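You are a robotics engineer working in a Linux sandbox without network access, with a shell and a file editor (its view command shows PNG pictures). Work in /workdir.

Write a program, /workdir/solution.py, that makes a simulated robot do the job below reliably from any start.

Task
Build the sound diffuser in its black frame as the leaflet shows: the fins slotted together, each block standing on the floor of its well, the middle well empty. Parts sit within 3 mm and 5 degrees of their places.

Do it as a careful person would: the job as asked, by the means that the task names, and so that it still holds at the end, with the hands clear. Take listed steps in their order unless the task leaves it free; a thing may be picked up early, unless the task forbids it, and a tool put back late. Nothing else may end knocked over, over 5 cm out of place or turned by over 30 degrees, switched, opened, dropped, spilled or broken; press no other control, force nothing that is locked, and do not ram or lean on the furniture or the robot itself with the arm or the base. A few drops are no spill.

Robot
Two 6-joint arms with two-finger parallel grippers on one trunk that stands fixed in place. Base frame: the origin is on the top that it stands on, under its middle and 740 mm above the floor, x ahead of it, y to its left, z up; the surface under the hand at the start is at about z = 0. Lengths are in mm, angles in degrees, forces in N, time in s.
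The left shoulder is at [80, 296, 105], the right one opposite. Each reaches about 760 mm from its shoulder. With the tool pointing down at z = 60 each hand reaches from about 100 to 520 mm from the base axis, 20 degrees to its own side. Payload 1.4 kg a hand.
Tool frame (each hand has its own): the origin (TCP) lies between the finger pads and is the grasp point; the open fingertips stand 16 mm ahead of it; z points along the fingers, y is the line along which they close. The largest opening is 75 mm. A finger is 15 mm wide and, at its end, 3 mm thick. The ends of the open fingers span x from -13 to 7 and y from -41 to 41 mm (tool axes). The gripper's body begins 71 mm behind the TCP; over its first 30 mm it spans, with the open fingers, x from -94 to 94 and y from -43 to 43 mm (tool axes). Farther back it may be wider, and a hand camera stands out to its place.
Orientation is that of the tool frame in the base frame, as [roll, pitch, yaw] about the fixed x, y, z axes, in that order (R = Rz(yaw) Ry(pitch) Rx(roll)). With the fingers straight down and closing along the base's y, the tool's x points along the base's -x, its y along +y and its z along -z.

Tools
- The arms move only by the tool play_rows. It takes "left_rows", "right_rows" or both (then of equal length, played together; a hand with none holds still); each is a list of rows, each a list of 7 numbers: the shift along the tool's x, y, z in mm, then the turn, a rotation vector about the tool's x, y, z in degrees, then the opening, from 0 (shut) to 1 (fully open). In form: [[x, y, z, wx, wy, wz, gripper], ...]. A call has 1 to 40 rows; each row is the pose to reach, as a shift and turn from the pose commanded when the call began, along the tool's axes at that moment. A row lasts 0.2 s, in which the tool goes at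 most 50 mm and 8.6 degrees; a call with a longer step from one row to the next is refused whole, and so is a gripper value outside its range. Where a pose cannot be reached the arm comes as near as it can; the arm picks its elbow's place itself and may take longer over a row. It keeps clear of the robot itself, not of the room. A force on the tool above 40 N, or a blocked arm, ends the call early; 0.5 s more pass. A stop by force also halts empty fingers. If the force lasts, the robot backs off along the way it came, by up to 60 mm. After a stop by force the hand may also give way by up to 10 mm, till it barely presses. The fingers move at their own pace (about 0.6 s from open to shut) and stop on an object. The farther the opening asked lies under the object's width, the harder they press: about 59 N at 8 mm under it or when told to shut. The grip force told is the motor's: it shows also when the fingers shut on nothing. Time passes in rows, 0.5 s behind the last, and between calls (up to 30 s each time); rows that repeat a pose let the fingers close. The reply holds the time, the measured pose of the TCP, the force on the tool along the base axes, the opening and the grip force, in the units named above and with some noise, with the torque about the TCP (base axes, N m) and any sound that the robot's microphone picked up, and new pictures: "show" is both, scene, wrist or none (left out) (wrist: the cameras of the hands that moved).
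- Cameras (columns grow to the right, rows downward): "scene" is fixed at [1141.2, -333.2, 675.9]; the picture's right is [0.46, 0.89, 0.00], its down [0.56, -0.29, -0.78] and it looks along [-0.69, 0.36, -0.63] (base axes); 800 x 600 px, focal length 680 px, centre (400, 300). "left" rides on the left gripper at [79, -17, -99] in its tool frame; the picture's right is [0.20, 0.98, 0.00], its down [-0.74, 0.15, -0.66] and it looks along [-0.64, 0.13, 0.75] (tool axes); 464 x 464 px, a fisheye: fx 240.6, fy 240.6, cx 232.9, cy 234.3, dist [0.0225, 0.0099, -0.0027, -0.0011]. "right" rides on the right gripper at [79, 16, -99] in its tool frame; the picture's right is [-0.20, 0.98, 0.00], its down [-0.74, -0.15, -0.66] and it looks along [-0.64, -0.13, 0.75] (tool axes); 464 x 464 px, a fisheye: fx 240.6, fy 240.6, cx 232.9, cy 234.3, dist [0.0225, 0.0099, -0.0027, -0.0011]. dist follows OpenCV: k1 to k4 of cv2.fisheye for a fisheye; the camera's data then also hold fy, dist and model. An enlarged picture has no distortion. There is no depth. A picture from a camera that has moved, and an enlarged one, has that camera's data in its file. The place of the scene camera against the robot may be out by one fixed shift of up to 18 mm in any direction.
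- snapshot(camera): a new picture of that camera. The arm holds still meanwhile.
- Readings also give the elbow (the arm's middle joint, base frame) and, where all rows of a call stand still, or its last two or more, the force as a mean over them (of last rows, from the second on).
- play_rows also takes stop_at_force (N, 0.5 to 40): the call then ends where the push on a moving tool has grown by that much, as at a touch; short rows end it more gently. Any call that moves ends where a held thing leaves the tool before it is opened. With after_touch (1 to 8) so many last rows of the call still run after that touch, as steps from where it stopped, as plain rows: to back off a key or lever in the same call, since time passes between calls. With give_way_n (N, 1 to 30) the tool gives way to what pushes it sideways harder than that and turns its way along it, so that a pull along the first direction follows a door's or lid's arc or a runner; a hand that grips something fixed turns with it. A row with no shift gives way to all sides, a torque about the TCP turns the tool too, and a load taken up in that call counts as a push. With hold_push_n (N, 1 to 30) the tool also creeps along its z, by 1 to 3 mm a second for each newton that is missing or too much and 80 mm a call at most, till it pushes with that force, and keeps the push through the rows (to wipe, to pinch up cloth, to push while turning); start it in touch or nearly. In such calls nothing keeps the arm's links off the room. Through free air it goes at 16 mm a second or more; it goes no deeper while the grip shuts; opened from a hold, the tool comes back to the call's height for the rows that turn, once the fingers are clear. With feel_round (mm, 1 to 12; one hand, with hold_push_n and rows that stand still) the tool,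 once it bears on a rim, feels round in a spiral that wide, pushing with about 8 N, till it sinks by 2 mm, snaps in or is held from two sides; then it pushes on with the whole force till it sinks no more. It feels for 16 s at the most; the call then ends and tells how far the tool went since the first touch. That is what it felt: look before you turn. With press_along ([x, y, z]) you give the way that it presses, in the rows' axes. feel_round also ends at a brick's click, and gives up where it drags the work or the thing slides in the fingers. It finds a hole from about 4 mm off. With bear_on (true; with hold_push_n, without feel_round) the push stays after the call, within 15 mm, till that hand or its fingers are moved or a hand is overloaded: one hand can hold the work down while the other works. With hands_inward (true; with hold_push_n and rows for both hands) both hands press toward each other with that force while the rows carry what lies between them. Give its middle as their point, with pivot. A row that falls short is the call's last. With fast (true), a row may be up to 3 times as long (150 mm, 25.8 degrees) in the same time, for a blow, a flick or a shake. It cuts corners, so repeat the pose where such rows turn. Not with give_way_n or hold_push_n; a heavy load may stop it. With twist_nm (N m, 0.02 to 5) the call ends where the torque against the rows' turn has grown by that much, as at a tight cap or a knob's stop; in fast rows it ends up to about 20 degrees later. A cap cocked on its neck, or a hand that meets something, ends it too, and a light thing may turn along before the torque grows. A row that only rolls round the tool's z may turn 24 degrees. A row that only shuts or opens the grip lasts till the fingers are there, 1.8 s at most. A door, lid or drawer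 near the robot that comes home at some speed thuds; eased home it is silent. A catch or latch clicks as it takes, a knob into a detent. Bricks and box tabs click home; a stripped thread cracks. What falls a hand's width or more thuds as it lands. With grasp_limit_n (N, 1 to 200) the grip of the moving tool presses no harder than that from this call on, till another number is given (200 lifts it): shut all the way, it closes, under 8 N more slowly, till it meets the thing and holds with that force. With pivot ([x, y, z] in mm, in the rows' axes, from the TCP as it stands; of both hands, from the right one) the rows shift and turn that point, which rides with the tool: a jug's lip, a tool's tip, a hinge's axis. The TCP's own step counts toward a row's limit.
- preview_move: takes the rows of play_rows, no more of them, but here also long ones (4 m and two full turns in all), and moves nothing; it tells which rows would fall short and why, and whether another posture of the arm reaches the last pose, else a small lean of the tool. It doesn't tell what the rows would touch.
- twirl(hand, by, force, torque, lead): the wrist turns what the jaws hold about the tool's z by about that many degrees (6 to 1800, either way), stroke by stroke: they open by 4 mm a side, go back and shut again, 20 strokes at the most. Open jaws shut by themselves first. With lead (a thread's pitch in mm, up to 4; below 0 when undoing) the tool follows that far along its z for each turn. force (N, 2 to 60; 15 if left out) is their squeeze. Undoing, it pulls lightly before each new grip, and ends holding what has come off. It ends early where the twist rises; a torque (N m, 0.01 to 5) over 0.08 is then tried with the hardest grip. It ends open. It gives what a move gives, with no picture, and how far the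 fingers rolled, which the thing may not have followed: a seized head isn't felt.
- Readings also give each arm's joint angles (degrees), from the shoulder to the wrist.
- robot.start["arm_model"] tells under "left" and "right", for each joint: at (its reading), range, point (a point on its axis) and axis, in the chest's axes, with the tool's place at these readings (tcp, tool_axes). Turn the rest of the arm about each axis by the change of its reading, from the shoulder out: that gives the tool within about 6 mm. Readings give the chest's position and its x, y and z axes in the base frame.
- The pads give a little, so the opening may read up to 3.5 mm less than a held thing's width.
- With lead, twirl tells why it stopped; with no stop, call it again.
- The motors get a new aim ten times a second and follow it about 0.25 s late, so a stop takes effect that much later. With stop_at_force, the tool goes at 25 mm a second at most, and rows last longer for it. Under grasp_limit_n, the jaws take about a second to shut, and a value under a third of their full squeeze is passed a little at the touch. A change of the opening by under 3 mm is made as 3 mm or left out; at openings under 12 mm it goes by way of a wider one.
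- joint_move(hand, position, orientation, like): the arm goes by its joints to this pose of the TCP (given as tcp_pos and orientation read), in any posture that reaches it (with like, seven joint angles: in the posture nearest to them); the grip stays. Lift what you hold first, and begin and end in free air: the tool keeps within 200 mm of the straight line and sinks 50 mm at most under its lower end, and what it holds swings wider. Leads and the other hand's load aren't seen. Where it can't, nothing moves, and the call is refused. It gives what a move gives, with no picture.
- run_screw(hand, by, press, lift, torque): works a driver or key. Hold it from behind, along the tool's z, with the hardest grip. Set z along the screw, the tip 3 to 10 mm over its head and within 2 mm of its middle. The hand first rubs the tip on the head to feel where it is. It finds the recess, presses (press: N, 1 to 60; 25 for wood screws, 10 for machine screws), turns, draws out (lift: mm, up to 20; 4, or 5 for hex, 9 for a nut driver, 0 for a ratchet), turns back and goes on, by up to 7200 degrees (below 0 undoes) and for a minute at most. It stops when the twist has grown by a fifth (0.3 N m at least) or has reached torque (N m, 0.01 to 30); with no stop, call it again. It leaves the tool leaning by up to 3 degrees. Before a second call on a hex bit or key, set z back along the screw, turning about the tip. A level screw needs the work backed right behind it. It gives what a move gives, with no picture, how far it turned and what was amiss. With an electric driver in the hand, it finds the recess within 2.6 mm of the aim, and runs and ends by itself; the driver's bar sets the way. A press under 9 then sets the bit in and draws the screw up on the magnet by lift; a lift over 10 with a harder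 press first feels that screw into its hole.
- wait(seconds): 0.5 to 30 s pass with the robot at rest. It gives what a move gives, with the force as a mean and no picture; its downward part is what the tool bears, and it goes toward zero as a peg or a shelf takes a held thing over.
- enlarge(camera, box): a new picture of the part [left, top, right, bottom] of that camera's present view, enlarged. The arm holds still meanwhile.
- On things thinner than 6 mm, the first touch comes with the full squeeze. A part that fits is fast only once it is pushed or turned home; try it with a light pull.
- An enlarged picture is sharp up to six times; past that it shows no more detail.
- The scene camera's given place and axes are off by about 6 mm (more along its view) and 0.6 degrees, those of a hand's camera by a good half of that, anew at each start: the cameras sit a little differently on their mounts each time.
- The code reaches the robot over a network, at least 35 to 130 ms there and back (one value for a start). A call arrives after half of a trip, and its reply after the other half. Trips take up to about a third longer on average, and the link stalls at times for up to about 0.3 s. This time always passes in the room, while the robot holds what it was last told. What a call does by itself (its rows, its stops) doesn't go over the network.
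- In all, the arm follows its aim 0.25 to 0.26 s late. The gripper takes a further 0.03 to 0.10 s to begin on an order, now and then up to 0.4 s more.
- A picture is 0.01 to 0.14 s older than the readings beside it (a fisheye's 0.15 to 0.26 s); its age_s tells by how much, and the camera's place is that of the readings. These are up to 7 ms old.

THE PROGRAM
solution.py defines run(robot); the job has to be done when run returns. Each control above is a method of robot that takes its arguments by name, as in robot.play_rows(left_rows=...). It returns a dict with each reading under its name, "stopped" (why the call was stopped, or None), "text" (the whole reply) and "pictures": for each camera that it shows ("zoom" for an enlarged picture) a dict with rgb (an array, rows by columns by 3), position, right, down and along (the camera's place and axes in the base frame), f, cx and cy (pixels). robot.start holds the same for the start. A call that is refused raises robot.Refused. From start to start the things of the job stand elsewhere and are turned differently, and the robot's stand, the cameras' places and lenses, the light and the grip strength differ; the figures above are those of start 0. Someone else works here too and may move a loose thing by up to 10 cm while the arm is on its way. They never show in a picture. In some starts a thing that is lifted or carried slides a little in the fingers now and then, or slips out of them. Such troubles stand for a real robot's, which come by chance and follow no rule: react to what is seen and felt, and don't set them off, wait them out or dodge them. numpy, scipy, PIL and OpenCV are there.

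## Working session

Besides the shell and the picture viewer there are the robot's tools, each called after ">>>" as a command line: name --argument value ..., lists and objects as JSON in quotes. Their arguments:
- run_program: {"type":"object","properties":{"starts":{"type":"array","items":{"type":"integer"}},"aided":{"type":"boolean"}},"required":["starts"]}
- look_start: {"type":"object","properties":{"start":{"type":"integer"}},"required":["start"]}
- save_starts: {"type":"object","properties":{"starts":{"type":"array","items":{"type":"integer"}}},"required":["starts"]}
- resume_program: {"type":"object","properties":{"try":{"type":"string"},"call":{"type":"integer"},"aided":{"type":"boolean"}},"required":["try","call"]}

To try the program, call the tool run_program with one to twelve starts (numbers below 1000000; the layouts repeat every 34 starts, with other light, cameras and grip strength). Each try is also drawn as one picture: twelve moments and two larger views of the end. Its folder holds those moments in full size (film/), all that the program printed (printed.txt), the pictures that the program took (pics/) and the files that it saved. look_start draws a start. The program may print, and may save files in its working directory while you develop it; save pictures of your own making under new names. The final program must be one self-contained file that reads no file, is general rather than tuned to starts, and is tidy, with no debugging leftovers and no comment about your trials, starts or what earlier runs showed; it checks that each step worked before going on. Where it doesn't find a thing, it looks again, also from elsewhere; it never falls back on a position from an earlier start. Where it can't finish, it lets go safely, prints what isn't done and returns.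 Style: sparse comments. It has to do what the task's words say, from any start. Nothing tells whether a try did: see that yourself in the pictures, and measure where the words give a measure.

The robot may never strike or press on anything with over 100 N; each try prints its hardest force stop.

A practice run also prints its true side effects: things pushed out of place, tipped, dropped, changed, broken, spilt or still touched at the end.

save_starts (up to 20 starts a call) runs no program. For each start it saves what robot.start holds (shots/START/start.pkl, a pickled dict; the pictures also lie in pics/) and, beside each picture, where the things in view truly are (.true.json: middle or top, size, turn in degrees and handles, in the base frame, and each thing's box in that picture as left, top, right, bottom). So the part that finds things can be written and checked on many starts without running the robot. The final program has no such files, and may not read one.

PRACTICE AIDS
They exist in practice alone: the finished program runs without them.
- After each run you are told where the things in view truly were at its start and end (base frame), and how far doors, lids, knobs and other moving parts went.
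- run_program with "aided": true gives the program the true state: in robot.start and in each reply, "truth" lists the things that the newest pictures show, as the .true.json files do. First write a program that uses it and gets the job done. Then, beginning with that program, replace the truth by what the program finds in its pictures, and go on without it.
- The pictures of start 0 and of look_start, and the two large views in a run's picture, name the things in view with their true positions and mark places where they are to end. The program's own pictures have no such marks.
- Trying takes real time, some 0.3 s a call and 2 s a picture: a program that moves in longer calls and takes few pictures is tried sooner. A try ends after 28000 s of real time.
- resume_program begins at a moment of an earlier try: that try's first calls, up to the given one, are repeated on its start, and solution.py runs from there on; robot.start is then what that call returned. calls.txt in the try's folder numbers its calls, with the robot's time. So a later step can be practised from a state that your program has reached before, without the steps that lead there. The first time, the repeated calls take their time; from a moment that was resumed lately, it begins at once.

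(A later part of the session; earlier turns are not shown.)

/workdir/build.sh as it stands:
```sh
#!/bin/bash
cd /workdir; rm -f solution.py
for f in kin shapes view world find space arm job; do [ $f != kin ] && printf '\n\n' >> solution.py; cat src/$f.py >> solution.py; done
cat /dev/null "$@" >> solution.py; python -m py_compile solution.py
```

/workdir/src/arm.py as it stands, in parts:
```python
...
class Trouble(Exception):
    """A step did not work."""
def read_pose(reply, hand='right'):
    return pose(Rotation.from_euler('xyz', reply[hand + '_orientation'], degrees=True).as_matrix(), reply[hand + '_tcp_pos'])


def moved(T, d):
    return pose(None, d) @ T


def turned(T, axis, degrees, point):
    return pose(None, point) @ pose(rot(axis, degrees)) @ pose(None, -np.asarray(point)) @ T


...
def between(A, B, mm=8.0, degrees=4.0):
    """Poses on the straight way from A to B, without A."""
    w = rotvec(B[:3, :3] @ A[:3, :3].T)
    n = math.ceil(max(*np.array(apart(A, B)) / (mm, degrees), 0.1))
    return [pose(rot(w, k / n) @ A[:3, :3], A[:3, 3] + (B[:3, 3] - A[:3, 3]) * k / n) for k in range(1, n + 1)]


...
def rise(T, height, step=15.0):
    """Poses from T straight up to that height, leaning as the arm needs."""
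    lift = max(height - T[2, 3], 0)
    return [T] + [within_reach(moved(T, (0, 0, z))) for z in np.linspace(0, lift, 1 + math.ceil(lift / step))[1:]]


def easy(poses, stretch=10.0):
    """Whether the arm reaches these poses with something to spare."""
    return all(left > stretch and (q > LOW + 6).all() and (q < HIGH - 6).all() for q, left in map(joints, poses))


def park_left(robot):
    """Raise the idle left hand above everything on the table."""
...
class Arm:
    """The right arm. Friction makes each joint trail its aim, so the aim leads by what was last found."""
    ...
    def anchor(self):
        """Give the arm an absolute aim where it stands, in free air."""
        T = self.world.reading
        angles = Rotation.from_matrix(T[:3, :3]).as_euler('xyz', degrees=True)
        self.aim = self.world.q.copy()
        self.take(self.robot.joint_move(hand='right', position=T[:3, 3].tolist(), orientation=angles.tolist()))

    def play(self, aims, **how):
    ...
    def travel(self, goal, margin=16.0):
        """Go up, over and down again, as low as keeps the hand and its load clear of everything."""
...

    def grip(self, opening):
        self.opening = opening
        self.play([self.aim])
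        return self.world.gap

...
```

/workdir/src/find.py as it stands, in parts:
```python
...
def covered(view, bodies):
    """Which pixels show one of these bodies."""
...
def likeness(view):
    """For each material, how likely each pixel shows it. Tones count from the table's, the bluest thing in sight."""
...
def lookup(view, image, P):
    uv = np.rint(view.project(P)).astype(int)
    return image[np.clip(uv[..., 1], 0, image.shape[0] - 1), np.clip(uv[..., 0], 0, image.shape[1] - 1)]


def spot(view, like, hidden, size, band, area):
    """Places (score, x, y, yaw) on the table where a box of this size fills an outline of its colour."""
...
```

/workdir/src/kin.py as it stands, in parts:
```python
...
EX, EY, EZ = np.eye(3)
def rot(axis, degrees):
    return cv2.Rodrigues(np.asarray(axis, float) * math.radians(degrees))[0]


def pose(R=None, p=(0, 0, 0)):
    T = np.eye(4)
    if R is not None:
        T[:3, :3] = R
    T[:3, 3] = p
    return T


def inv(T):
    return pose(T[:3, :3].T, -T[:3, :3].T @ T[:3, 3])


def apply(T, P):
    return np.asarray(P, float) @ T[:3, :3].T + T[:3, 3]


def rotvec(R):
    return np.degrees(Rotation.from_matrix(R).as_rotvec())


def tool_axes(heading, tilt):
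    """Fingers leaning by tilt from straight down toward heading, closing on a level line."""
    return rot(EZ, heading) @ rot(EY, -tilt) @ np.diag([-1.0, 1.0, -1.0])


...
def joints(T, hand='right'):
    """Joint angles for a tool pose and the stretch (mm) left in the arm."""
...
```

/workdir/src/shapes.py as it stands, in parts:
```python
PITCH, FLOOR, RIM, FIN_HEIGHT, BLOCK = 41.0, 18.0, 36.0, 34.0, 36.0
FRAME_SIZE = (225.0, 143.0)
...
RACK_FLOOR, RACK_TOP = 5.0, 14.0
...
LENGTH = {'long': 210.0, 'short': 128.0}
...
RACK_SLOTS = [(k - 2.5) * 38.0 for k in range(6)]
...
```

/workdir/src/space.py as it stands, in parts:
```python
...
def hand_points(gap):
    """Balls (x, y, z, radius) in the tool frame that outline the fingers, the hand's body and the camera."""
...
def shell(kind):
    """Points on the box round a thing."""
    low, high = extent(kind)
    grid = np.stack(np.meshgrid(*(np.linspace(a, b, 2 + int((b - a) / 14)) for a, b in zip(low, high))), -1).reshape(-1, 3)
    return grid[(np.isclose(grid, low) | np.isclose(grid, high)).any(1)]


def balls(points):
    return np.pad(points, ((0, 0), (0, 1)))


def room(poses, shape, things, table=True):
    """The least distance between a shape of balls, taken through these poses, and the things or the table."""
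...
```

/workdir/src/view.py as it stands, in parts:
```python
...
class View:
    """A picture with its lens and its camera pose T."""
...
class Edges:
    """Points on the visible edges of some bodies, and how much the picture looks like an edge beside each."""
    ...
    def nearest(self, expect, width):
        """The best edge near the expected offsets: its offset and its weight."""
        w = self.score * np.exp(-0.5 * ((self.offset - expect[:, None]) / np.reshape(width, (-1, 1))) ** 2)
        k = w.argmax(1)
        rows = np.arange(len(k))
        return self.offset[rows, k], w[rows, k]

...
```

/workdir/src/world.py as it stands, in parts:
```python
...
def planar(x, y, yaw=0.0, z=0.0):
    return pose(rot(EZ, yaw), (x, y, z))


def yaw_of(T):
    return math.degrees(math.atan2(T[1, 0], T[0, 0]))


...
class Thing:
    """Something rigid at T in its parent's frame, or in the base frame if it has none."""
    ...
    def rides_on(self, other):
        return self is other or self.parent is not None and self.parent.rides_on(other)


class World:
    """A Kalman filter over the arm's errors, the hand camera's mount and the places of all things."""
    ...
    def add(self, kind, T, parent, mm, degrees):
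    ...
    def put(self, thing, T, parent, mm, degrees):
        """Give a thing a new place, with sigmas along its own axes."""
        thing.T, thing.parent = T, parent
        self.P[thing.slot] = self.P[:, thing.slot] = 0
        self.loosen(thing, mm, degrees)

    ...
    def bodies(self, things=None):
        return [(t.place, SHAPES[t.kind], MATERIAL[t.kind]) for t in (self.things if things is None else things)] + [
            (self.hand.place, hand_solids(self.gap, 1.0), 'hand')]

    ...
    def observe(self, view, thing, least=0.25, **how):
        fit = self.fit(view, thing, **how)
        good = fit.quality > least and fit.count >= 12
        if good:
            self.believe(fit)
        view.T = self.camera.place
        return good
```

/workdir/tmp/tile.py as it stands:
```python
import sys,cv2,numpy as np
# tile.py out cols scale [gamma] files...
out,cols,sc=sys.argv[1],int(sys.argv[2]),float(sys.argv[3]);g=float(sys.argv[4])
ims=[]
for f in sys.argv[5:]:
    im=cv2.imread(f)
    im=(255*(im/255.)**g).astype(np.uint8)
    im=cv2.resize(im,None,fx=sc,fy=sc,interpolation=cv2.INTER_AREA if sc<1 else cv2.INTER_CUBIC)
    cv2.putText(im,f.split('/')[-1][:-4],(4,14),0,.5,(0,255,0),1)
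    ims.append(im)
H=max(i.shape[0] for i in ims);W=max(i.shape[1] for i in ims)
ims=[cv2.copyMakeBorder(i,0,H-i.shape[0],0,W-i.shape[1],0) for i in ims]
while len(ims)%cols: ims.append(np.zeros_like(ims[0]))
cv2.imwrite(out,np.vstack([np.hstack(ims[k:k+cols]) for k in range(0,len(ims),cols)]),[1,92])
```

```bash
cd /workdir && cat > src/job.py <<'E'
PATTERN = [['padauk', 'maple', 'walnut', 'bamboo', 'padauk'],
           ['bamboo', 'walnut', None, 'padauk', 'maple'],
           ['walnut', 'maple', 'bamboo', 'maple', 'walnut']]
SEATS = ([('long', planar(0, y * PITCH, 0, FLOOR)) for y in (0.5, -0.5)] +
         [('short', planar(x * PITCH, 0, 90, FLOOR)) for x in (1.5, 0.5, -0.5, -1.5)] +
         [(kind, planar((c - 2) * PITCH, (1 - r) * PITCH, 0, FLOOR))
          for kind in HEIGHT for c in range(4, -1, -1) for r in range(3) if PATTERN[r][c] == kind])
LOOKOUTS = [pose(tool_axes(heading, tilt) @ rot(EX, swing), p) for p, heading, tilt, swing in (
    ((330, -190, 270), -65, -20, -28), ((305, -38, 325), -57, -21, -28), ((520, -90, 250), -60, -15, -42))]
# Seen from the rack: where the frame is out of the hand's way, and where a fin is stood for a new grip.
ASIDE, STAND = planar(-280, -200, -12), planar(-275, -325, -8)
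GRIP_DEPTH = {'maple': 13.0, 'bamboo': 15.0, 'padauk': 15.0, 'walnut': 22.0}


def upright(T, z=0.0):
    return planar(*T[:2, 3], yaw_of(T), z)


def hold(tilt, x, low):
    """A grip in a thing's own frame: the fingertips stand at x and reach down to the height low."""
    R = tool_axes(0, tilt)
    tips = np.array([(-5, 0, 16), (6, 0, 16)]) @ R.T
    return pose(R, (x - (R @ (-1, 0, 10))[0], 0, low - tips[:, 2].min()))


class Job:
    def __init__(self, robot):
        start = robot.start
        reading, pic = read_pose(start), start['pictures']['right']
        self.world = World(reading, inv(reading) @ View(pic).T)
        self.world.observe(self.world.view(pic), self.world.hand)
        self.arm = Arm(robot, self.world)
        self.frame = self.rack = self.home = None

    def loose(self, *kinds):
        return [t for t in self.world.things if t.kind in kinds and t.parent in (None, self.rack)]

    def others(self, *things):
        return [t for t in self.world.things if not any(t.rides_on(thing) for thing in things)]

    def try_out(self, view, kind, T, mm, degrees, least):
        """Add a thing to the world if the picture bears it out."""
        thing = self.world.add(kind, T, None, (mm, mm, 0), (0, 0, degrees))
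        if self.world.observe(view, thing, least, alone=True):
            return thing
        self.world.things.remove(thing)

    def discover(self, view):
        world, like = self.world, likeness(view)
        hidden = covered(view, world.bodies([]))
        if self.frame is None:
            for _, x, y, yaw in spot(view, like['black'], hidden, (*FRAME_SIZE, RIM), 9, (300, 750, -380, 200))[:3]:
                self.frame = self.frame or self.try_out(view, 'frame', planar(x, y, (yaw + 90) % 180 - 90), 20, 5, 0.3)
        if self.rack is None:
            for _, x, y, yaw in spot(view, like['fin'], hidden, (110, 215, 30), 9, (600, 900, -300, 200))[:1]:
                self.rack = world.add('rack', planar(x, y, (yaw + 90) % 180 - 90), None, (10, 10, 0), (0, 0, 5))
                for y in RACK_SLOTS:
                    world.add('short', planar(0, y, 0, RACK_FLOOR), self.rack, (1, 0.3, 0), 0)
                world.observe(view, self.rack)
        for kind, height in HEIGHT.items():
            if len(self.loose(kind)) < sum(k == kind for k, _ in SEATS):
                for score, x, y, yaw in spot(view, like[kind], hidden, (BLOCK, BLOCK, height), 3.5, (50, 700, -380, 300)):
                    if score > 0.52 and room([planar(x, y, yaw)], balls(shell(kind)), world.things, False) > -4:
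                        self.try_out(view, kind, planar(x, y, yaw), 5, 8, 0.47)

    def sort_fins(self, view):
        """Tell the long fins in the rack from the short ones by their overhang."""
        like = likeness(view)['fin']
        overhang = [(x, 0, z) for x in (-95, -88, -81, -74) for z in (12, 20, 28)]
        for fin in sorted(self.loose('long', 'short'), key=lambda f: -lookup(view, like, apply(f.place, overhang)).mean())[:2]:
            fin.kind = 'long'

    def survey(self):
        for goal in LOOKOUTS:
            self.arm.travel(goal)
            view = self.arm.look()
            self.world.observe(view, self.world.hand)
            for thing in [t for t in self.world.things if t.parent is None]:
                self.world.observe(view, thing)
            self.discover(view)
        self.sort_fins(view)
        self.world.observe(view, self.rack)
        self.home = self.frame.place

    def attach(self, thing, mm=(1.5, 0.4, 1.5), degrees=(0.7, 2, 0.7)):
        """Note that the fingers have squared and centred a thing between them."""
        T = inv(self.arm.place) @ thing.place
        k = np.abs(T[1, :2]).argmax()
        normal = T[:3, k] * np.sign(T[1, k])
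        T = turned(T, np.cross(normal, EY), math.degrees(1), (0, 0, 10))
        T = moved(T, (0, -T[1, 3], 0))
        sigmas = [np.abs(T[:3, :3].T) @ v for v in (mm, degrees)]
        self.world.put(thing, T, self.world.hand, *sigmas)

    def block_grips(self, block, target):
        """Pairs of a grip on a block and the same grip where it is to go, the best first."""
        top, others = HEIGHT[block.kind], self.others(block)
        plans = []
        for tilt in range(0, 46, 5):
            grip = hold(tilt, 0, top - GRIP_DEPTH[block.kind])
            best = []
            for place, gap, wanted in ((block.place, 56, 8), (target, 44, 3)):
                options = []
                for quarter in range(4):
                    T = upright(place, place[2, 3]) @ planar(0, 0, 90 * quarter) @ grip
                    if easy([T, moved(T, (0, 0, 50))]):
                        way = rise(T, T[2, 3] + 110, 22)
                        clear = room(way, hand_points(gap), others)
                        q, stretch = joints(T)
                        cost = abs(q[5]) / 8 + abs(q[4] - 90) / 3 + 5 * max(wanted - clear, 0) + max(30 - stretch, 0) / 2
                        options += [(cost, T)] if clear > 0 else []
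                best += [min(options, key=lambda o: o[0])] if options else []
            if len(best) == 2:
                plans.append((best[0][0] + best[1][0] + abs(tilt - 10) / 2, best[0][1], best[1][1]))
        if not plans:
            raise Trouble(f'a {block.kind} block is out of reach')
        return min(plans, key=lambda p: p[0])[1:]

    def take_block(self, block, target):
        """Pick a block up and give the pose in which it is to stand at the target."""
        arm = self.arm
        pick, drop = self.block_grips(block, target)
        grip = inv(block.place) @ pick
        arm.opening = 58
        arm.travel(moved(pick, (0, 0, 40)))
        view = arm.look()
        if not self.world.observe(view, block, 0.4, doubt=((2, 2, 0), (0, 0, 2))):
            raise Trouble('a block is not where it was')
        pick = block.place @ grip
        arm.line(moved(pick, (0, 0, 22)), pick, mm=8)
        if not 30 < arm.grip(0) < 39:
            raise Trouble('the fingers missed a block')
        self.attach(block)
        arm.line(moved(arm.place, (0, 0, 25)))
        return drop @ inv(grip)

    def carry(self, thing, T):
        """The pose of the hand at which the held thing stands at T."""
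        return T @ inv(thing.T)

    def set_aside(self, block, keep_out):
        others = self.others(block)
        spots = [planar(x, y, math.degrees(math.atan2(y + 300, x - 60))) for x in range(190, 420, 15) for y in range(-360, 60, 15)]
        body = balls(shell(block.kind))
        target = max(spots, key=lambda T: min(room([T], body, others, False), room([T], body, keep_out, False) + 15, 45)
                     - abs(math.dist(T[:2, 3], (60, -300)) - 220) / 100)
        target = self.take_block(block, target)
        self.arm.travel(self.carry(block, moved(target, (0, 0, 25))))
        self.world.observe(self.arm.look(), block)
        self.arm.line(self.carry(block, moved(target, (0, 0, -2))), mm=6)
        self.arm.grip(52)
        self.world.put(block, upright(block.place), None, (1.5, 1.5, 0), (0, 0, 2))
        self.arm.line(moved(self.arm.place, (0, 0, 35)))
        self.world.observe(self.arm.look(), block)

    def move_frame(self):
        """The hand needs the frame's place to get at the rack, so the frame is drawn aside by its wall."""
        arm, frame = self.arm, self.frame
        way = [frame.place] + between(frame.place, self.rack.place @ ASIDE, 25, 6)
        keep_out = [Thing('frame', T) for T in way] + [Thing('long', self.rack.place @ STAND @ planar(x, y)) for x in (0, -150) for y in (0, 20)]
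        keep_out += [Thing('long', self.rack.place @ planar(-195, y)) for y in range(-80, 130, 30)]
        for block in self.loose(*HEIGHT):
            if room([block.place], balls(shell(block.kind)), keep_out, False) < 12:
                self.set_aside(block, keep_out)
        grips = [planar(0, 6 - FRAME_SIZE[1] / 2) @ hold(tilt, 0, FLOOR + 4) for tilt in range(10, 46, 5)]
        grip = next(g for g in grips if easy([moved(T @ g, (0, 0, z)) for T in way for z in (0, 50)]))
        arm.opening = 32
        arm.travel(moved(frame.place @ grip, (0, 0, 45)))
        self.world.observe(arm.look(), frame, doubt=((2, 2, 0), (0, 0, 1)))
        arm.line(moved(frame.place @ grip, (0, 0, 22)), frame.place @ grip, mm=8)
        if not 7 < arm.grip(0) < 15:
            raise Trouble("the fingers missed the frame's wall")
        held = inv(arm.place) @ frame.place
        arm.line(self.rack.place @ ASIDE @ inv(held), mm=8, learn=0)
        self.world.put(frame, upright(arm.place @ held), None, (4, 4, 0), (0, 0, 4))
        arm.grip(28)
        arm.line(moved(arm.place, (0, 0, 60)))
        self.world.observe(arm.look(), frame)

    def pinch(self, fin):
        """A hold on a fin's top corner, turned as far out of square as the arm's reach demands."""
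        corner = apply(fin.place, (8 - LENGTH[fin.kind] / 2, 0, FIN_HEIGHT - 7))
        for skew, tilt in itertools.product(range(0, 30, 3), range(66, 50, -1)):
            R = tool_axes(yaw_of(fin.place) + skew, tilt) @ rot(EZ, skew)
            T = pose(R, corner - 16 * R[:, 2])
            if apply(T, CAMERA)[2] > 23 and easy([T], 12):
                return T
        raise Trouble('a fin is out of reach')

    def take_fin(self, fin):
        arm, world = self.arm, self.world
        grip = hold(52, 17 - LENGTH[fin.kind] / 2, 13)
        pull = next(d for d in range(0, 150, 4) if easy([fin.place @ planar(-d, 0) @ grip], 8))
        first = self.pinch(fin) if pull else fin.place @ grip
        arm.opening = 24
        arm.travel(moved(first, (-28, 0, 22)))
        view = arm.look()
        world.observe(view, self.rack)
        world.observe(view, fin, doubt=((3, 0, 0), 0))
        if pull:
            T = self.pinch(fin)
            arm.line(moved(T, (-15, 0, 3)), T, mm=5)
            world.observe(arm.look(), self.rack)
            arm.grip(0, grasp_limit_n=8)
            world.observe(arm.look(), self.rack)
            arm.line(moved(arm.place, -pull * fin.place[:3, 0]), mm=5, learn=0)
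            arm.grip(24, grasp_limit_n=200)
            world.put(fin, fin.T @ planar(-pull, 0), self.rack, (5, 0.5, 2), (1, 2, 0.5))
            arm.line(moved(fin.place @ grip, (-25, 0, 15)), mm=6)
            view = arm.look()
            world.observe(view, self.rack, alone=True)
            world.observe(view, fin)
        T = upright(fin.place, apply(fin.place, (-LENGTH[fin.kind] / 2, 0, 0))[2]) @ grip
        arm.line(moved(T, (-12, 0, 5)), T, mm=5)
        arm.grip(0)
        self.attach(fin)
        arm.line(moved(arm.place, (-25, 0, 50)))
        world.observe(arm.look(), fin)

    def regrip(self, fin, seat):
        """Stand the fin on the table and slide the fingers, barely open, to its middle."""
        arm, stand = self.arm, self.rack.place @ STAND
        grips = [hold(tilt, 0, FIN_HEIGHT - 14) for tilt in range(10, 46, 2)]
        grip = next(g for g in grips if easy([moved(T @ g, (0, 0, z)) for T in (stand, seat) for z in (0, 45)]))
        arm.travel(self.carry(fin, moved(stand, (0, 0, 30))))
        self.world.observe(arm.look(), fin)
        arm.line(self.carry(fin, moved(stand, (0, 0, -1))), mm=5)
        arm.grip(13)
        self.world.put(fin, upright(fin.place), None, (2, 2, 0), (0, 0, 1))
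        self.world.observe(arm.look(), fin)
        arm.line(moved(fin.place @ grip, (-15, 0, -6)), fin.place @ grip, mm=6)
        arm.grip(0)
        self.attach(fin)
        arm.line(moved(arm.place, (0, 0, 50)))
        self.world.observe(arm.look(), fin)
E
python - <<'E'
p='/workdir/src/arm.py';s=open(p).read()
s=s.replace("""    def grip(self, opening):
        self.opening = opening
        self.play([self.aim])""","""    def grip(self, opening, **how):
        self.opening = opening
        self.play([self.aim], **how)""")
open(p,'w').write(s)
E
cat > tmp/devrun.py <<'E'

import pickle,time,traceback,os
np.set_printoptions(precision=2,suppress=True,linewidth=200)
_log=open('log.txt','w',buffering=1)
def log(*a): print(*a,file=_log)
def draw(view,bodies,name,sc=2):
    e=Edges(view,bodies,range(len(bodies)-1),3,4) if len(bodies)>1 else None
    im=(255*(view.rgb[:,:,::-1]/255.)**.75).astype(np.uint8);im=cv2.resize(im,None,fx=sc,fy=sc,interpolation=cv2.INTER_CUBIC)
    if e and len(e.P):
        for u,k in zip(e.uv,e.nearest(np.zeros(len(e.P)),1.2)[1]): cv2.circle(im,tuple(np.int32(((u+.5)*sc-.5)*16)),16,(0,255,0) if k>.25 else (0,0,255),-1,cv2.LINE_AA,4)
    cv2.imwrite(name+'.jpg',im)
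class Counter:
    """counts calls, logs them"""
    def __init__(s,robot,n=0): s.robot,s.n,s.start,s.Refused=robot,n,robot.start,robot.Refused;s.last=robot.start
    def __getattr__(s,name):
        def call(**k):
            flush()
            r=getattr(s.robot,name)(**k);s.n+=1;s.last=r
            if name!='snapshot':
                log(f"#{s.n} t{r.get('t',0):.0f} {name} {len(k.get('right_rows',[]))} {[(a,b) for a,b in k.items() if 'rows' not in a] or ''} F",np.array(r['right_ft_force']),'gap',r['right_finger_gap'],r['right_gripper_force'],r['stopped'] or '',*[l for l in r['text'].split('\n') if 'sound' in l.lower() or 'heard' in l.lower()])
            return r
        return call
_pending=[];_J=[]
def flush():
    while _pending:
        n,v,w=_pending.pop();v.T=w.camera.place
        if DRAW: draw(v,w.bodies(),f'v{n:03d}')
DRAW=True
_look=Arm.look
def look(self):
    v=_look(self);_pending.append((self.robot.n,v,self.world));log(f'#{self.robot.n} look at',self.place[:3,3]);return v
Arm.look=look
_fit=World.fit
def fit(self,view,thing,**k):
    f=_fit(self,view,thing,**k)
    log(f'     fit {thing.kind} q{f.quality:.2f} n{f.count}',apply(f.D,thing.place[:3,3])-thing.place[:3,3],rotvec(f.D[:3,:3]));return f
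World.fit=fit
_line=Arm.line
def line(self,*poses,**k):
    ok=_line(self,*poses,**k);log('     line to',poses[-1][:3,3],'miss',self.place[:3,3]-poses[-1][:3,3],rotvec(self.place[:3,:3]@poses[-1][:3,:3].T));return ok
Arm.line=line
def save(job,name=''):
    flush();r=job.arm.robot;job.arm.robot=None
    state={k:v for k,v in job.__dict__.items()}
    def plain(o,seen):
        if isinstance(o,(Thing,World,Arm)):
            if id(o) not in seen: seen[id(o)]=d={'__c':type(o).__name__};d.update({k:plain(v,seen) for k,v in o.__dict__.items()})
            return seen[id(o)]
        if isinstance(o,list): return [plain(v,seen) for v in o]
        if isinstance(o,dict): return {k:plain(v,seen) for k,v in o.items()}
        return o
    pickle.dump(plain(state,{}),open(f'state{r.n:03d}.pkl','wb'));job.arm.robot=r;log(f'=== saved {r.n} {name}')
def load(robot,path):
    def build(o,seen):
        if isinstance(o,dict) and '__c' in o:
            if id(o) not in seen:
                seen[id(o)]=x=object.__new__(globals()[o['__c']]);x.__dict__.update({k:build(v,seen) for k,v in o.items() if k!='__c'})
            return seen[id(o)]
        if isinstance(o,list): return [build(v,seen) for v in o]
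        if isinstance(o,dict): return {k:build(v,seen) for k,v in o.items()}
        return o
    job=object.__new__(Job);job.__dict__.update(build(pickle.load(open('/workdir/runs/'+path,'rb')),{}))
    job.arm.robot=Counter(robot,int(path[-7:-4]));return job
def run(robot):
    t=time.time()
    try: main(robot)
    except Exception: log(traceback.format_exc());print(traceback.format_exc()[-400:])
    flush();log('real',time.time()-t,'cpu',time.process_time())
E
cat > tmp/exp5.py <<'E'
def main(robot):
    robot=Counter(robot);job=Job(robot);arm=job.arm
    park_left(robot);arm.anchor()
    arm.line(*rise(arm.place,200)[1:])
    job.survey();log([(t.kind,t.place[:2,3].round()) for t in job.world.things]);save(job,'survey')
    job.move_frame();save(job,'frame')
    fin=min(job.loose('long'),key=lambda f:-f.place[1,3])
    job.take_fin(fin);save(job,'taken')
    job.regrip(fin,job.frame.place@SEATS[0][1]);save(job,'regripped')
E
./build.sh tmp/devrun.py tmp/exp5.py
```

```text
(no output)
```

>>> run_program --starts '[0]'

```text
start 0: the program ran to its end; ended at 70 s after 40 calls; force stops 0; side effects: df long2 is still touched; picture: runs/016_start0/film.png
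truly, at the start (base frame, mm): diffuser frame middle [489.0, -79.0, 18.0], turned 5.0 degrees; long fin middle [760.0, 37.0, 22.0], turned 0.0 degrees; long fin middle [760.0, 75.0, 22.0], turned 0.0 degrees; short fin middle [760.0, -115.0, 22.0], turned 0.0 degrees; short fin middle [760.0, -77.0, 22.0], turned 0.0 degrees; short fin middle [760.0, -39.0, 22.0], turned 0.0 degrees; short fin middle [760.0, -1.0, 22.0], turned 0.0 degrees; maple diffuser block middle [335.0, -172.0, 25.0], turned 7.0 degrees; maple diffuser block middle [269.0, -200.0, 25.0], turned 3.0 degrees; maple diffuser block middle [157.0, -147.0, 25.0], turned -20.0 degrees; maple diffuser block middle [313.0, -112.0, 25.0], turned 12.0 degrees; bamboo diffuser block middle [251.0, -53.0, 34.0], turned 0.0 degrees; bamboo diffuser block middle [193.0, -33.0, 34.0], turned -8.0 degrees; bamboo diffuser block middle [120.0, -29.0, 34.0], turned 9.0 degrees; padauk diffuser block middle [405.0, 77.0, 43.0], turned -14.0 degrees; padauk diffuser block middle [258.0, 27.0, 43.0], turned -8.0 degrees
truly, at the end (base frame, mm): diffuser frame middle [482.0, -204.0, 18.0], turned -11.0 degrees; long fin middle [760.0, 37.0, 22.0], turned 0.0 degrees; long fin middle [494.0, -341.0, 66.0], turned -7.0 degrees; short fin middle [760.0, -115.0, 22.0], turned 0.0 degrees; short fin middle [760.0, -77.0, 22.0], turned 0.0 degrees; short fin middle [760.0, -39.0, 22.0], turned 0.0 degrees; short fin middle [760.0, -1.0, 22.0], turned 0.0 degrees; maple diffuser block middle [335.0, -172.0, 25.0], turned 7.0 degrees; maple diffuser block middle [269.0, -200.0, 25.0], turned 3.0 degrees; maple diffuser block middle [157.0, -147.0, 25.0], turned -20.0 degrees; maple diffuser block middle [313.0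, -112.0, 25.0], turned 12.0 degrees; bamboo diffuser block middle [251.0, -53.0, 34.0], turned 0.0 degrees; bamboo diffuser block middle [193.0, -33.0, 34.0], turned -8.0 degrees; bamboo diffuser block middle [120.0, -29.0, 34.0], turned 9.0 degrees; padauk diffuser block middle [396.0, 81.0, 43.0], turned -4.0 degrees; padauk diffuser block middle [258.0, 27.0, 43.0], turned -8.0 degrees
```

```bash
cd /workdir && cat runs/016_start0/log.txt | cut -c1-190; ls runs/016_start0
```

```text
     fit hand q0.46 n96 [ 1.12 -5.07 -6.47] [-0.09  0.05 -0.05]
#1 t3 play_rows 0  F [-0.2 -0.4  0.8] gap 75.1 0.1 
#2 t4 joint_move 0 [('hand', 'right'), ('position', [398.7000000000001, -294.69999999999993, 121.20000000000003]), ('orientation', [179.4, -1.1000000000000079, 179.80000000000004])] F [-0.5 
#3 t7 play_rows 12  F [-2.5 -0.8 -1.5] gap 75.1 0.0 
     line to [ 392.94 -294.79  200.  ] miss [-0.64  0.07  1.41] [ 0.03 -0.34  0.14]
#4 t11 play_rows 15  F [ 0.4  0.5 -0.9] gap 75.1 0.2 
#5 look at [ 327.21 -190.88  270.38]
     fit hand q0.47 n96 [ 0.03 -0.01 -0.13] [ 0.02  0.   -0.03]
     fit frame q0.66 n204 [-1.72  4.23 -5.1 ] [ 1.05  0.95 -1.44]
     fit rack q0.36 n187 [-0.37 -0.22  1.89] [ 0.16 -0.43  7.85]
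     fit maple q0.82 n29 [-1.3   0.91 -0.06] [ 0.01 -0.    4.97]
     fit maple q0.64 n34 [ 1.21 -1.82 -0.49] [ 0.2  -0.05 -0.21]
     fit maple q0.81 n31 [-0.08 -1.44  0.09] [ 0.02  0.02 -1.79]
     fit maple q0.79 n29 [-1.49 -2.57  0.18] [-0.18 -0.04  0.66]
     fit bamboo q0.74 n36 [ 0.28 -2.9   0.18] [ 0.07  0.04 -1.42]
     fit bamboo q0.63 n45 [ 1.05 -1.56 -0.22] [ 0.02 -0.01  0.28]
     fit bamboo q0.67 n39 [ 0.58 -1.98 -0.38] [ 0.01 -0.03 -1.99]
     fit padauk q0.74 n41 [-1.63 -0.02 -0.12] [ 0.01 -0.02  3.09]
     fit padauk q0.69 n45 [3.15 0.06 0.39] [0.08 0.07 0.67]
     fit padauk q0.57 n40 [-0.18 -2.15 -0.13] [ 0.03 -0.01 -2.67]
     fit walnut q0.73 n24 [-1.94 -1.25 -0.04] [-0.01  0.   -5.57]
     fit walnut q0.00 n0 [0. 0. 0.] [0. 0. 0.]
     fit walnut q0.00 n0 [0. 0. 0.] [0. 0. 0.]
     fit walnut q0.00 n0 [0. 0. 0.] [0. 0. 0.]
     fit walnut q0.00 n0 [0. 0. 0.] [0. 0. 0.]
     fit walnut q0.00 n0 [0. 0. 0.] [0. 0. 0.]
     fit walnut q0.00 n0 [0. 0. 0.] [0. 0. 0.]
#6 t14 play_rows 7  F [-1.6 -2.9 -2.2] gap 75.1 0.0 
#7 look at [307.82 -37.41 324.68]
     fit hand q0.36 n96 [ 0.02  0.02 -0.05] [-0.03  0.03 -0.01]
     fit frame q0.58 n131 [-3.39  6.21 -0.96] [0.5  0.25 0.27]
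     fit rack q0.53 n70 [0.24 1.19 4.46] [ 0.28 -0.31 -0.16]
     fit maple q0.79 n11 [-0.31  0.09  0.07] [ 0.02 -0.01  0.11]
     fit maple q0.00 n0 [0. 0. 0.] [0. 0. 0.]
     fit maple q0.73 n32 [ 0.02 -0.53  0.06] [-0.02  0.03  0.06]
     fit maple q0.00 n0 [0. 0. 0.] [0. 0. 0.]
     fit bamboo q0.84 n20 [-0.34  0.05  0.07] [ 0.01 -0.03  0.15]
     fit bamboo q0.81 n28 [-0.06 -0.04  0.12] [ 0.02  0.01 -0.1 ]
     fit bamboo q0.81 n30 [ 0.14 -0.57 -0.18] [ 0.    0.   -0.32]
     fit padauk q0.67 n40 [-0.1   0.81 -0.24] [-0.07 -0.04  0.2 ]
     fit padauk q0.68 n29 [-0.19  0.17 -0.05] [ 0.01 -0.04 -0.16]
     fit padauk q0.67 n36 [-0.03 -0.39  0.03] [ 0.04  0.01 -0.47]
     fit walnut q0.67 n42 [0.09 0.4  0.02] [0.   0.01 0.35]
     fit walnut q0.66 n44 [ 0.38 -1.56 -0.13] [ 0.01 -0.   -3.15]
     fit walnut q0.76 n36 [ 1.01 -2.97  0.04] [ 0.01  0.01 -1.68]
     fit walnut q0.00 n0 [0. 0. 0.] [0. 0. 0.]
     fit walnut q0.72 n46 [-1.33 -0.3   0.08] [ 0.02  0.01 -1.35]
#8 t17 play_rows 9  F [ 0.9 -1.2  0.3] gap 75.1 0.0 
#9 look at [519.76 -90.11 251.  ]
     fit hand q0.34 n96 [ 0.02 -0.01 -0.03] [ 0.01  0.   -0.01]
     fit frame q0.48 n315 [-0.53  6.02 -1.48] [0.32 0.47 0.06]
     fit rack q0.41 n276 [ 1.21 -2.11  0.94] [-0.16 -0.16 -0.53]
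     fit maple q0.63 n26 [ 0.18 -0.2  -0.03] [-0.01  0.01 -0.01]
     fit maple q0.00 n0 [0. 0. 0.] [0. 0. 0.]
     fit maple q0.00 n0 [0. 0. 0.] [0. 0. 0.]
     fit maple q0.00 n0 [0. 0. 0.] [0. 0. 0.]
     fit bamboo q0.00 n0 [0. 0. 0.] [0. 0. 0.]
     fit bamboo q0.00 n0 [0. 0. 0.] [0. 0. 0.]
     fit bamboo q0.00 n0 [0. 0. 0.] [0. 0. 0.]
     fit padauk q0.66 n52 [-0.35 -0.91 -0.64] [-0.03 -0.08  0.62]
     fit padauk q0.00 n0 [0. 0. 0.] [0. 0. 0.]
     fit padauk q0.00 n0 [0. 0. 0.] [0. 0. 0.]
     fit walnut q0.00 n0 [0. 0. 0.] [0. 0. 0.]
     fit walnut q0.00 n0 [0. 0. 0.] [0. 0. 0.]
     fit walnut q0.00 n0 [0. 0. 0.] [0. 0. 0.]
     fit walnut q0.00 n0 [0. 0. 0.] [0. 0. 0.]
     fit rack q0.45 n313 [ 0.32 -0.74 -0.33] [-0.1   0.06 -0.03]
[('frame', array([488., -87.])), ('rack', array([760., -32.])), ('short', array([ 758., -127.])), ('short', array([759., -89.])), ('short', array([760., -51.])), ('short', array([761., -13.]
=== saved 9 survey
#10 t21 play_rows 16  F [-2.4 -1.1  0. ] gap 32.6 0.0 
#11 look at [ 489.67 -153.8    84.92]
     fit frame q0.58 n440 [-1.87  0.11 -3.79] [-0.49  0.5  -0.05]
#12 t24 play_rows 7  F [7.2 1.6 1.7] gap 32.6 0.0 
     line to [ 488.43 -152.12   38.8 ] miss [-0.71  0.25 -2.33] [0.06 0.28 0.31]
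#13 t25 play_rows 1  F [ 7.9  3.  -0.5] gap 11.8 58.9 
#14 t29 play_rows 18  F [3.2 3.7 0.7] gap 11.8 59.3 
     line to [ 456.28 -287.72   36.67] miss [ 5.66 10.65 -0.32] [ 0.76 -1.14  1.34]
#15 t30 play_rows 1  F [3.7 0.  0.1] gap 27.8 0.0 
#16 t32 play_rows 6  F [ 0.1  0.5 -2.4] gap 27.8 0.1 
     line to [ 460.68 -281.67   96.29] miss [ 0.28 -2.38 -2.28] [-0.05  0.26 -0.12]
#17 look at [ 460.65 -284.04   94.12]
     fit frame q0.63 n355 [-0.76  0.52  0.29] [-0.09  0.05  0.26]
=== saved 17 frame
#18 t36 play_rows 18  F [-0.1  0.8  2.5] gap 23.7 0.1 
#19 look at [625.04  60.56  67.28]
     fit rack q0.46 n304 [-4.03  0.58 -3.51] [ 0.54  0.22 -0.03]
     fit long q0.54 n19 [-0.42  0.05  0.02] [ 0.01  0.   -0.  ]
#20 t39 play_rows 10  F [-11.8  -8.3  -0.4] gap 23.7 0.0 
     line to [650.15  62.78  39.76] miss [-2.62  4.7   1.99] [ 0.21 -0.1   0.14]
#21 look at [646.84  66.71  41.32]
     fit rack q0.44 n291 [-0.74 -0.03 -0.07] [ 0.16 -0.09  0.06]
#22 t41 play_rows 1 [('grasp_limit_n', 8)] F [-7.7 -4.7  0.5] gap 3.3 26.6 
#23 look at [647.84  61.26  39.69]
     fit rack q0.42 n285 [ 0.03  1.21 -0.04] [ 0.15 -0.01  0.15]
#24 t45 play_rows 16  F [ 6.6  4.2 -1.7] gap 3.0 22.7 
     line to [571.97  62.2   39.56] miss [ 9.47 -4.37  3.42] [ 0.6  -1.67 -1.6 ]
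#25 t46 play_rows 1 [('grasp_limit_n', 200)] F [ 4.6  4.2 -1.4] gap 24.1 0.0 
#26 t48 play_rows 4  F [-9.1 -9.5 -2.2] gap 24.1 0.0 
     line to [562.93  66.89  47.58] miss [ 0.94 -1.4   0.17] [0.   0.09 0.  ]
#27 look at [562.88  66.02  47.82]
     fit rack q0.58 n86 [-0.22 -0.33  1.47] [-0.02 -0.16 -0.06]
     fit long q0.47 n36 [ 4.72 -0.23 -0.77] [ 0.05 -1.1  -0.19]
#28 t50 play_rows 8  F [-7.9 -7.1 -0.8] gap 24.1 0.1 
     line to [592.43  67.12  29.86] miss [-1.46  3.66  1.92] [ 0.27 -0.22  0.28]
#29 t51 play_rows 1  F [1.4 2.1 1.3] gap 3.0 58.6 
#30 t52 play_rows 5  F [ 5.   4.  -1.1] gap 3.0 59.5 
     line to [566.48  68.67  81.99] miss [ 1.45 -2.8  -8.54] [-0.51  0.84 -0.33]
#31 look at [566.91  66.14  72.94]
     fit long q0.38 n27 [ 0.35  0.1  -0.48] [-0.15  0.31 -0.44]
=== saved 31 taken
#32 t59 play_rows 29  F [-0.7  0.9  3.2] gap 3.0 58.9 
#33 look at [ 378.88 -334.6    56.24]
     fit long q0.57 n31 [ 0.29 -0.03  0.26] [ 0.06 -0.17 -0.04]
#34 t61 play_rows 6  F [-2.1  1.   7.1] gap 3.0 59.6 
     line to [ 380.71 -336.24   28.49] miss [ 5.07 -0.33  4.46] [-0.06 -1.2   0.28]
#35 t62 play_rows 1  F [0.2 1.  0.3] gap 12.9 0.0 
#36 look at [ 385.38 -336.43   33.43]
     fit long q0.51 n37 [3.53 0.15 2.26] [-0.06 -0.01  0.58]
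#37 t67 play_rows 18  F [-1.1 -0.6  0.7] gap 12.9 0.0 
     line to [ 481.94 -350.56   36.8 ] miss [-1.01  0.34  0.3 ] [ 0.05 -0.14 -0.03]
#38 t68 play_rows 1  F [-4.   0.7  0.2] gap 3.0 58.9 
#39 t70 play_rows 5  F [ 3.3 -0.3 -0.8] gap 3.0 59.1 
     line to [ 481.78 -350.25   87.03] miss [0.08 0.72 0.36] [ 0.13  0.18 -0.05]
#40 look at [ 481.6  -349.47   87.66]
     fit long q0.67 n146 [ 2.83 -0.41 -0.08] [0.14 0.19 0.11]
=== saved 40 regripped
real 104.99110436439514 cpu 4.045709949
calls.txt
film
film.png
log.txt
pics
printed.txt
solution.py
state009.pkl
state017.pkl
state031.pkl
state040.pkl
v005.jpg
v007.jpg
v009.jpg
v011.jpg
v017.jpg
v019.jpg
v021.jpg
v023.jpg
v027.jpg
v031.jpg
v033.jpg
v036.jpg
v040.jpg
```

View /workdir/runs/016_start0/film.png

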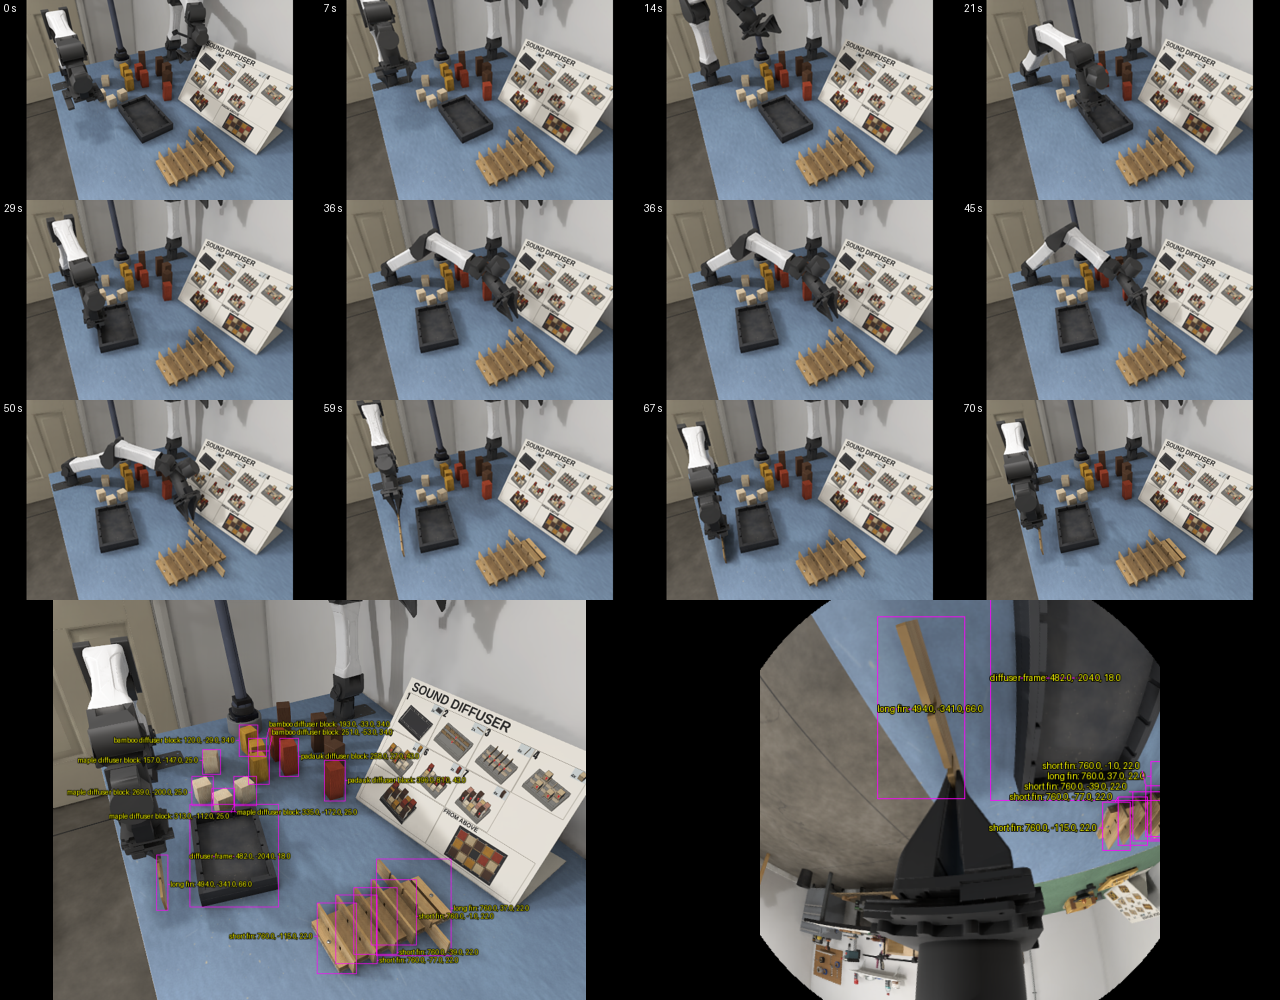

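```bash
cd /workdir/runs/016_start0 && python ../../tmp/tile.py ../../tmp/a.jpg 3 0.62 1 v019.jpg v023.jpg v027.jpg v031.jpg v036.jpg v040.jpg
```

```text
(no output)
```

View /workdir/tmp/a.jpg

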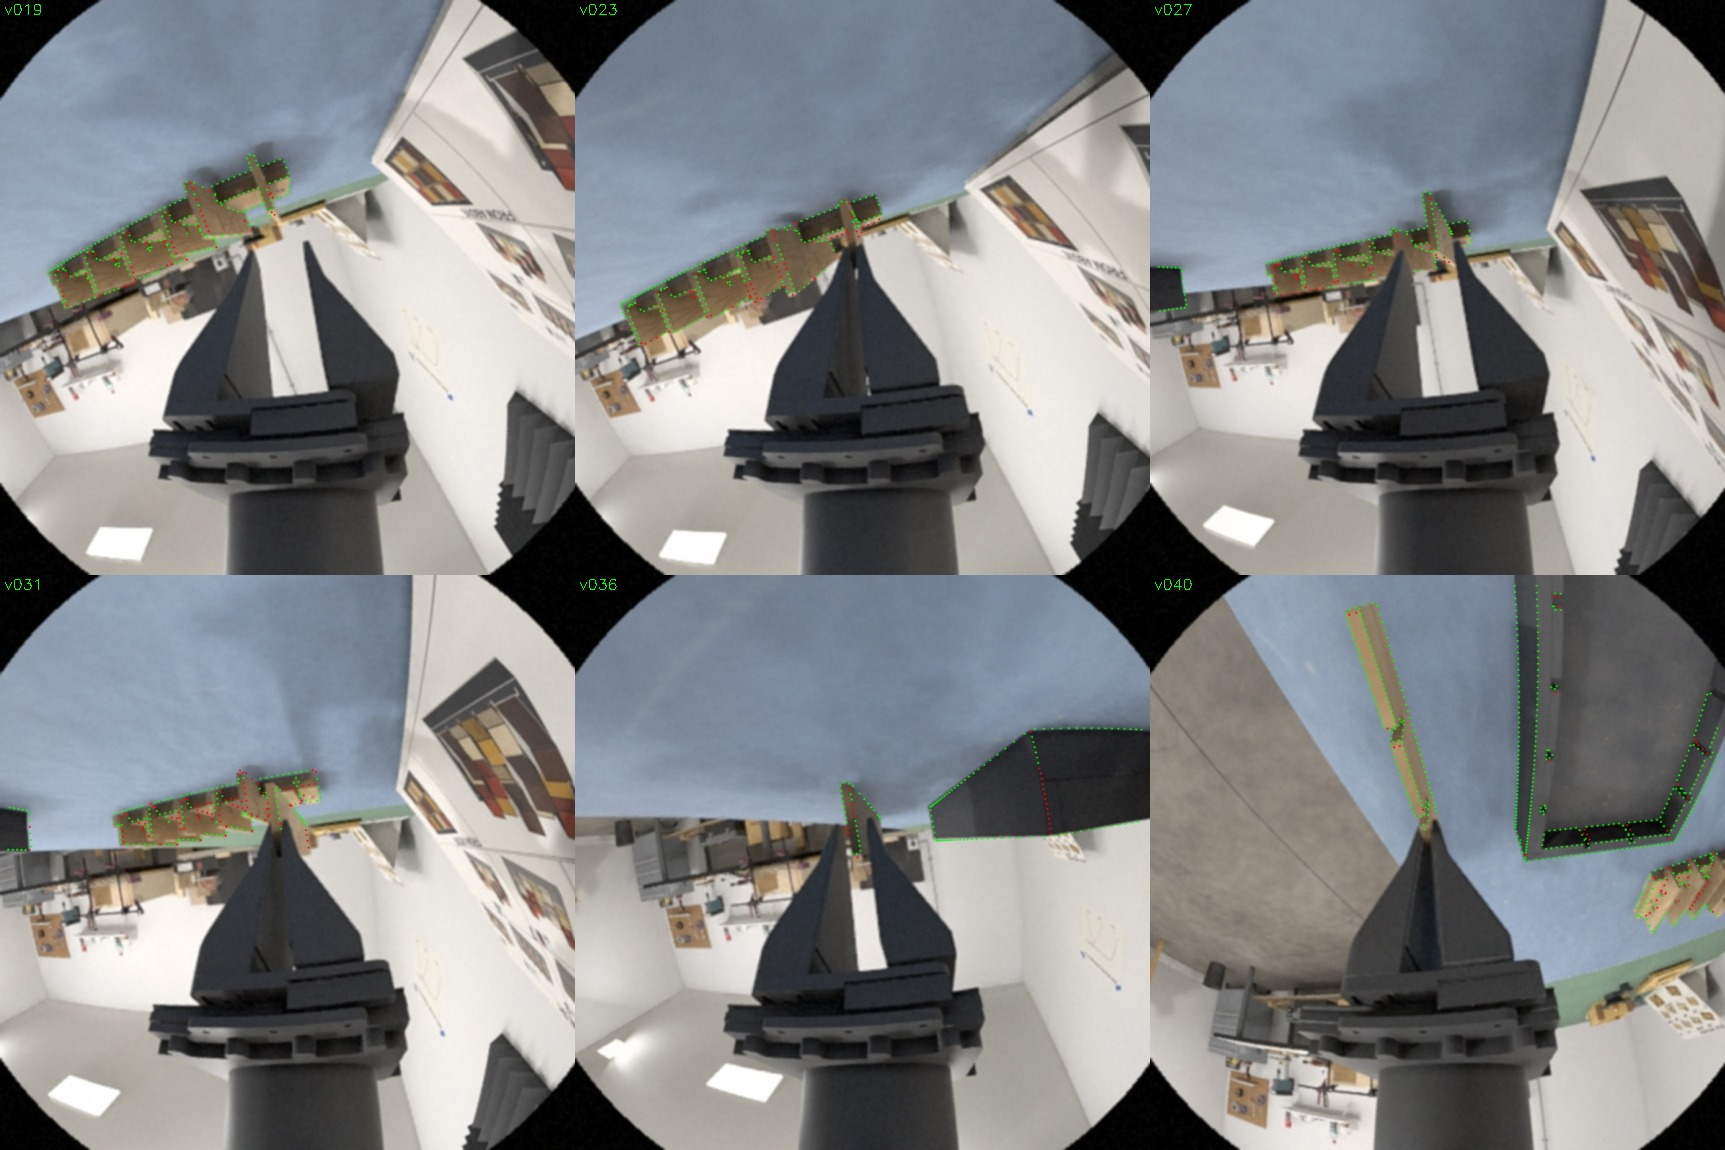

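```bash
cd /workdir && cat > tmp/exp6.py <<'E'
def rel(job,fin,seat):
    D=inv(job.frame.place@seat)@fin.place;h=LENGTH[fin.kind]/2
    log('   REL near',apply(D,(-h,0,0))+(h,0,0),'far',apply(D,(h,0,0))-(h,0,0),'roll',rotvec(D[:3,:3])[0].round(2))
def see(job,fin,seat):
    rel(job,fin,seat)
    v=job.arm.look();job.world.observe(v,job.frame,doubt=((.5,.5,0),(0,0,.3)));job.world.observe(v,fin,doubt=((.3,.1,.3),(.2,.5,.2)));rel(job,fin,seat)
def main(robot):
    job=load(robot,'016_start0/state040.pkl');arm=job.arm;w=job.world
    fin=[t for t in w.things if t.parent is w.hand][0];seat=SEATS[0][1]
    def at(x,z,pitch): return job.carry(fin,job.frame.place@seat@pose(rot(EY,-pitch),(x,0,z)))
    arm.travel(at(2,45,3));see(job,fin,seat)
    arm.line(at(2,28,3),mm=4);see(job,fin,seat)
    arm.line(at(2,11,3),mm=4,learn=0);see(job,fin,seat)
    arm.line(at(-3,11,3),mm=2,learn=0);see(job,fin,seat)
    arm.line(at(-2,8,0),mm=2,learn=0);see(job,fin,seat)
    arm.line(at(0,-4,0),mm=3,learn=0);see(job,fin,seat)
    arm.grip(18);w.put(fin,seat,job.frame,(.3,.2,2),(.5,1,.1));arm.line(moved(arm.place,(0,0,45)))
    see(job,fin,seat);save(job,'in')
E
./build.sh tmp/devrun.py tmp/exp6.py
```

```text
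(no output)
```

>>> resume_program --try "016_start0" --call 40

```text
start 0: the program ran to its end; ended at 82 s after 15 calls; force stops 0; side effects: none; picture: runs/017_start0/film.png
truly, at the start (base frame, mm): diffuser frame middle [489.0, -79.0, 18.0], turned 5.0 degrees; long fin middle [760.0, 37.0, 22.0], turned 0.0 degrees; long fin middle [760.0, 75.0, 22.0], turned 0.0 degrees; short fin middle [760.0, -115.0, 22.0], turned 0.0 degrees; short fin middle [760.0, -77.0, 22.0], turned 0.0 degrees; short fin middle [760.0, -39.0, 22.0], turned 0.0 degrees; short fin middle [760.0, -1.0, 22.0], turned 0.0 degrees; maple diffuser block middle [335.0, -172.0, 25.0], turned 7.0 degrees; maple diffuser block middle [269.0, -200.0, 25.0], turned 3.0 degrees; maple diffuser block middle [157.0, -147.0, 25.0], turned -20.0 degrees; maple diffuser block middle [313.0, -112.0, 25.0], turned 12.0 degrees; bamboo diffuser block middle [251.0, -53.0, 34.0], turned 0.0 degrees; bamboo diffuser block middle [193.0, -33.0, 34.0], turned -8.0 degrees; bamboo diffuser block middle [120.0, -29.0, 34.0], turned 9.0 degrees; padauk diffuser block middle [405.0, 77.0, 43.0], turned -14.0 degrees; padauk diffuser block middle [258.0, 27.0, 43.0], turned -8.0 degrees
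truly, at the end (base frame, mm): diffuser frame middle [482.0, -204.0, 18.0], turned -11.0 degrees; long fin middle [760.0, 37.0, 22.0], turned 0.0 degrees; long fin middle [485.0, -184.0, 35.0], turned -11.0 degrees; short fin middle [760.0, -115.0, 22.0], turned 0.0 degrees; short fin middle [760.0, -77.0, 22.0], turned 0.0 degrees; short fin middle [760.0, -39.0, 22.0], turned 0.0 degrees; short fin middle [760.0, -1.0, 22.0], turned 0.0 degrees; maple diffuser block middle [335.0, -172.0, 25.0], turned 7.0 degrees; maple diffuser block middle [269.0, -200.0, 25.0], turned 3.0 degrees; maple diffuser block middle [157.0, -147.0, 25.0], turned -20.0 degrees; maple diffuser block middle [313.0, -112.0, 25.0], turned 12.0 degrees; bamboo diffuser block middle [251.0, -53.0, 34.0], turned 0.0 degrees; padauk diffuser block middle [396.0, 81.0, 43.0], turned -4.0 degrees; padauk diffuser block middle [258.0, 27.0, 43.0], turned -8.0 degrees; padauk diffuser block middle [186.0, 28.0, 43.0], turned -2.0 degrees; walnut diffuser block middle [98.0, 85.0, 52.0], turned -19.0 degrees
```

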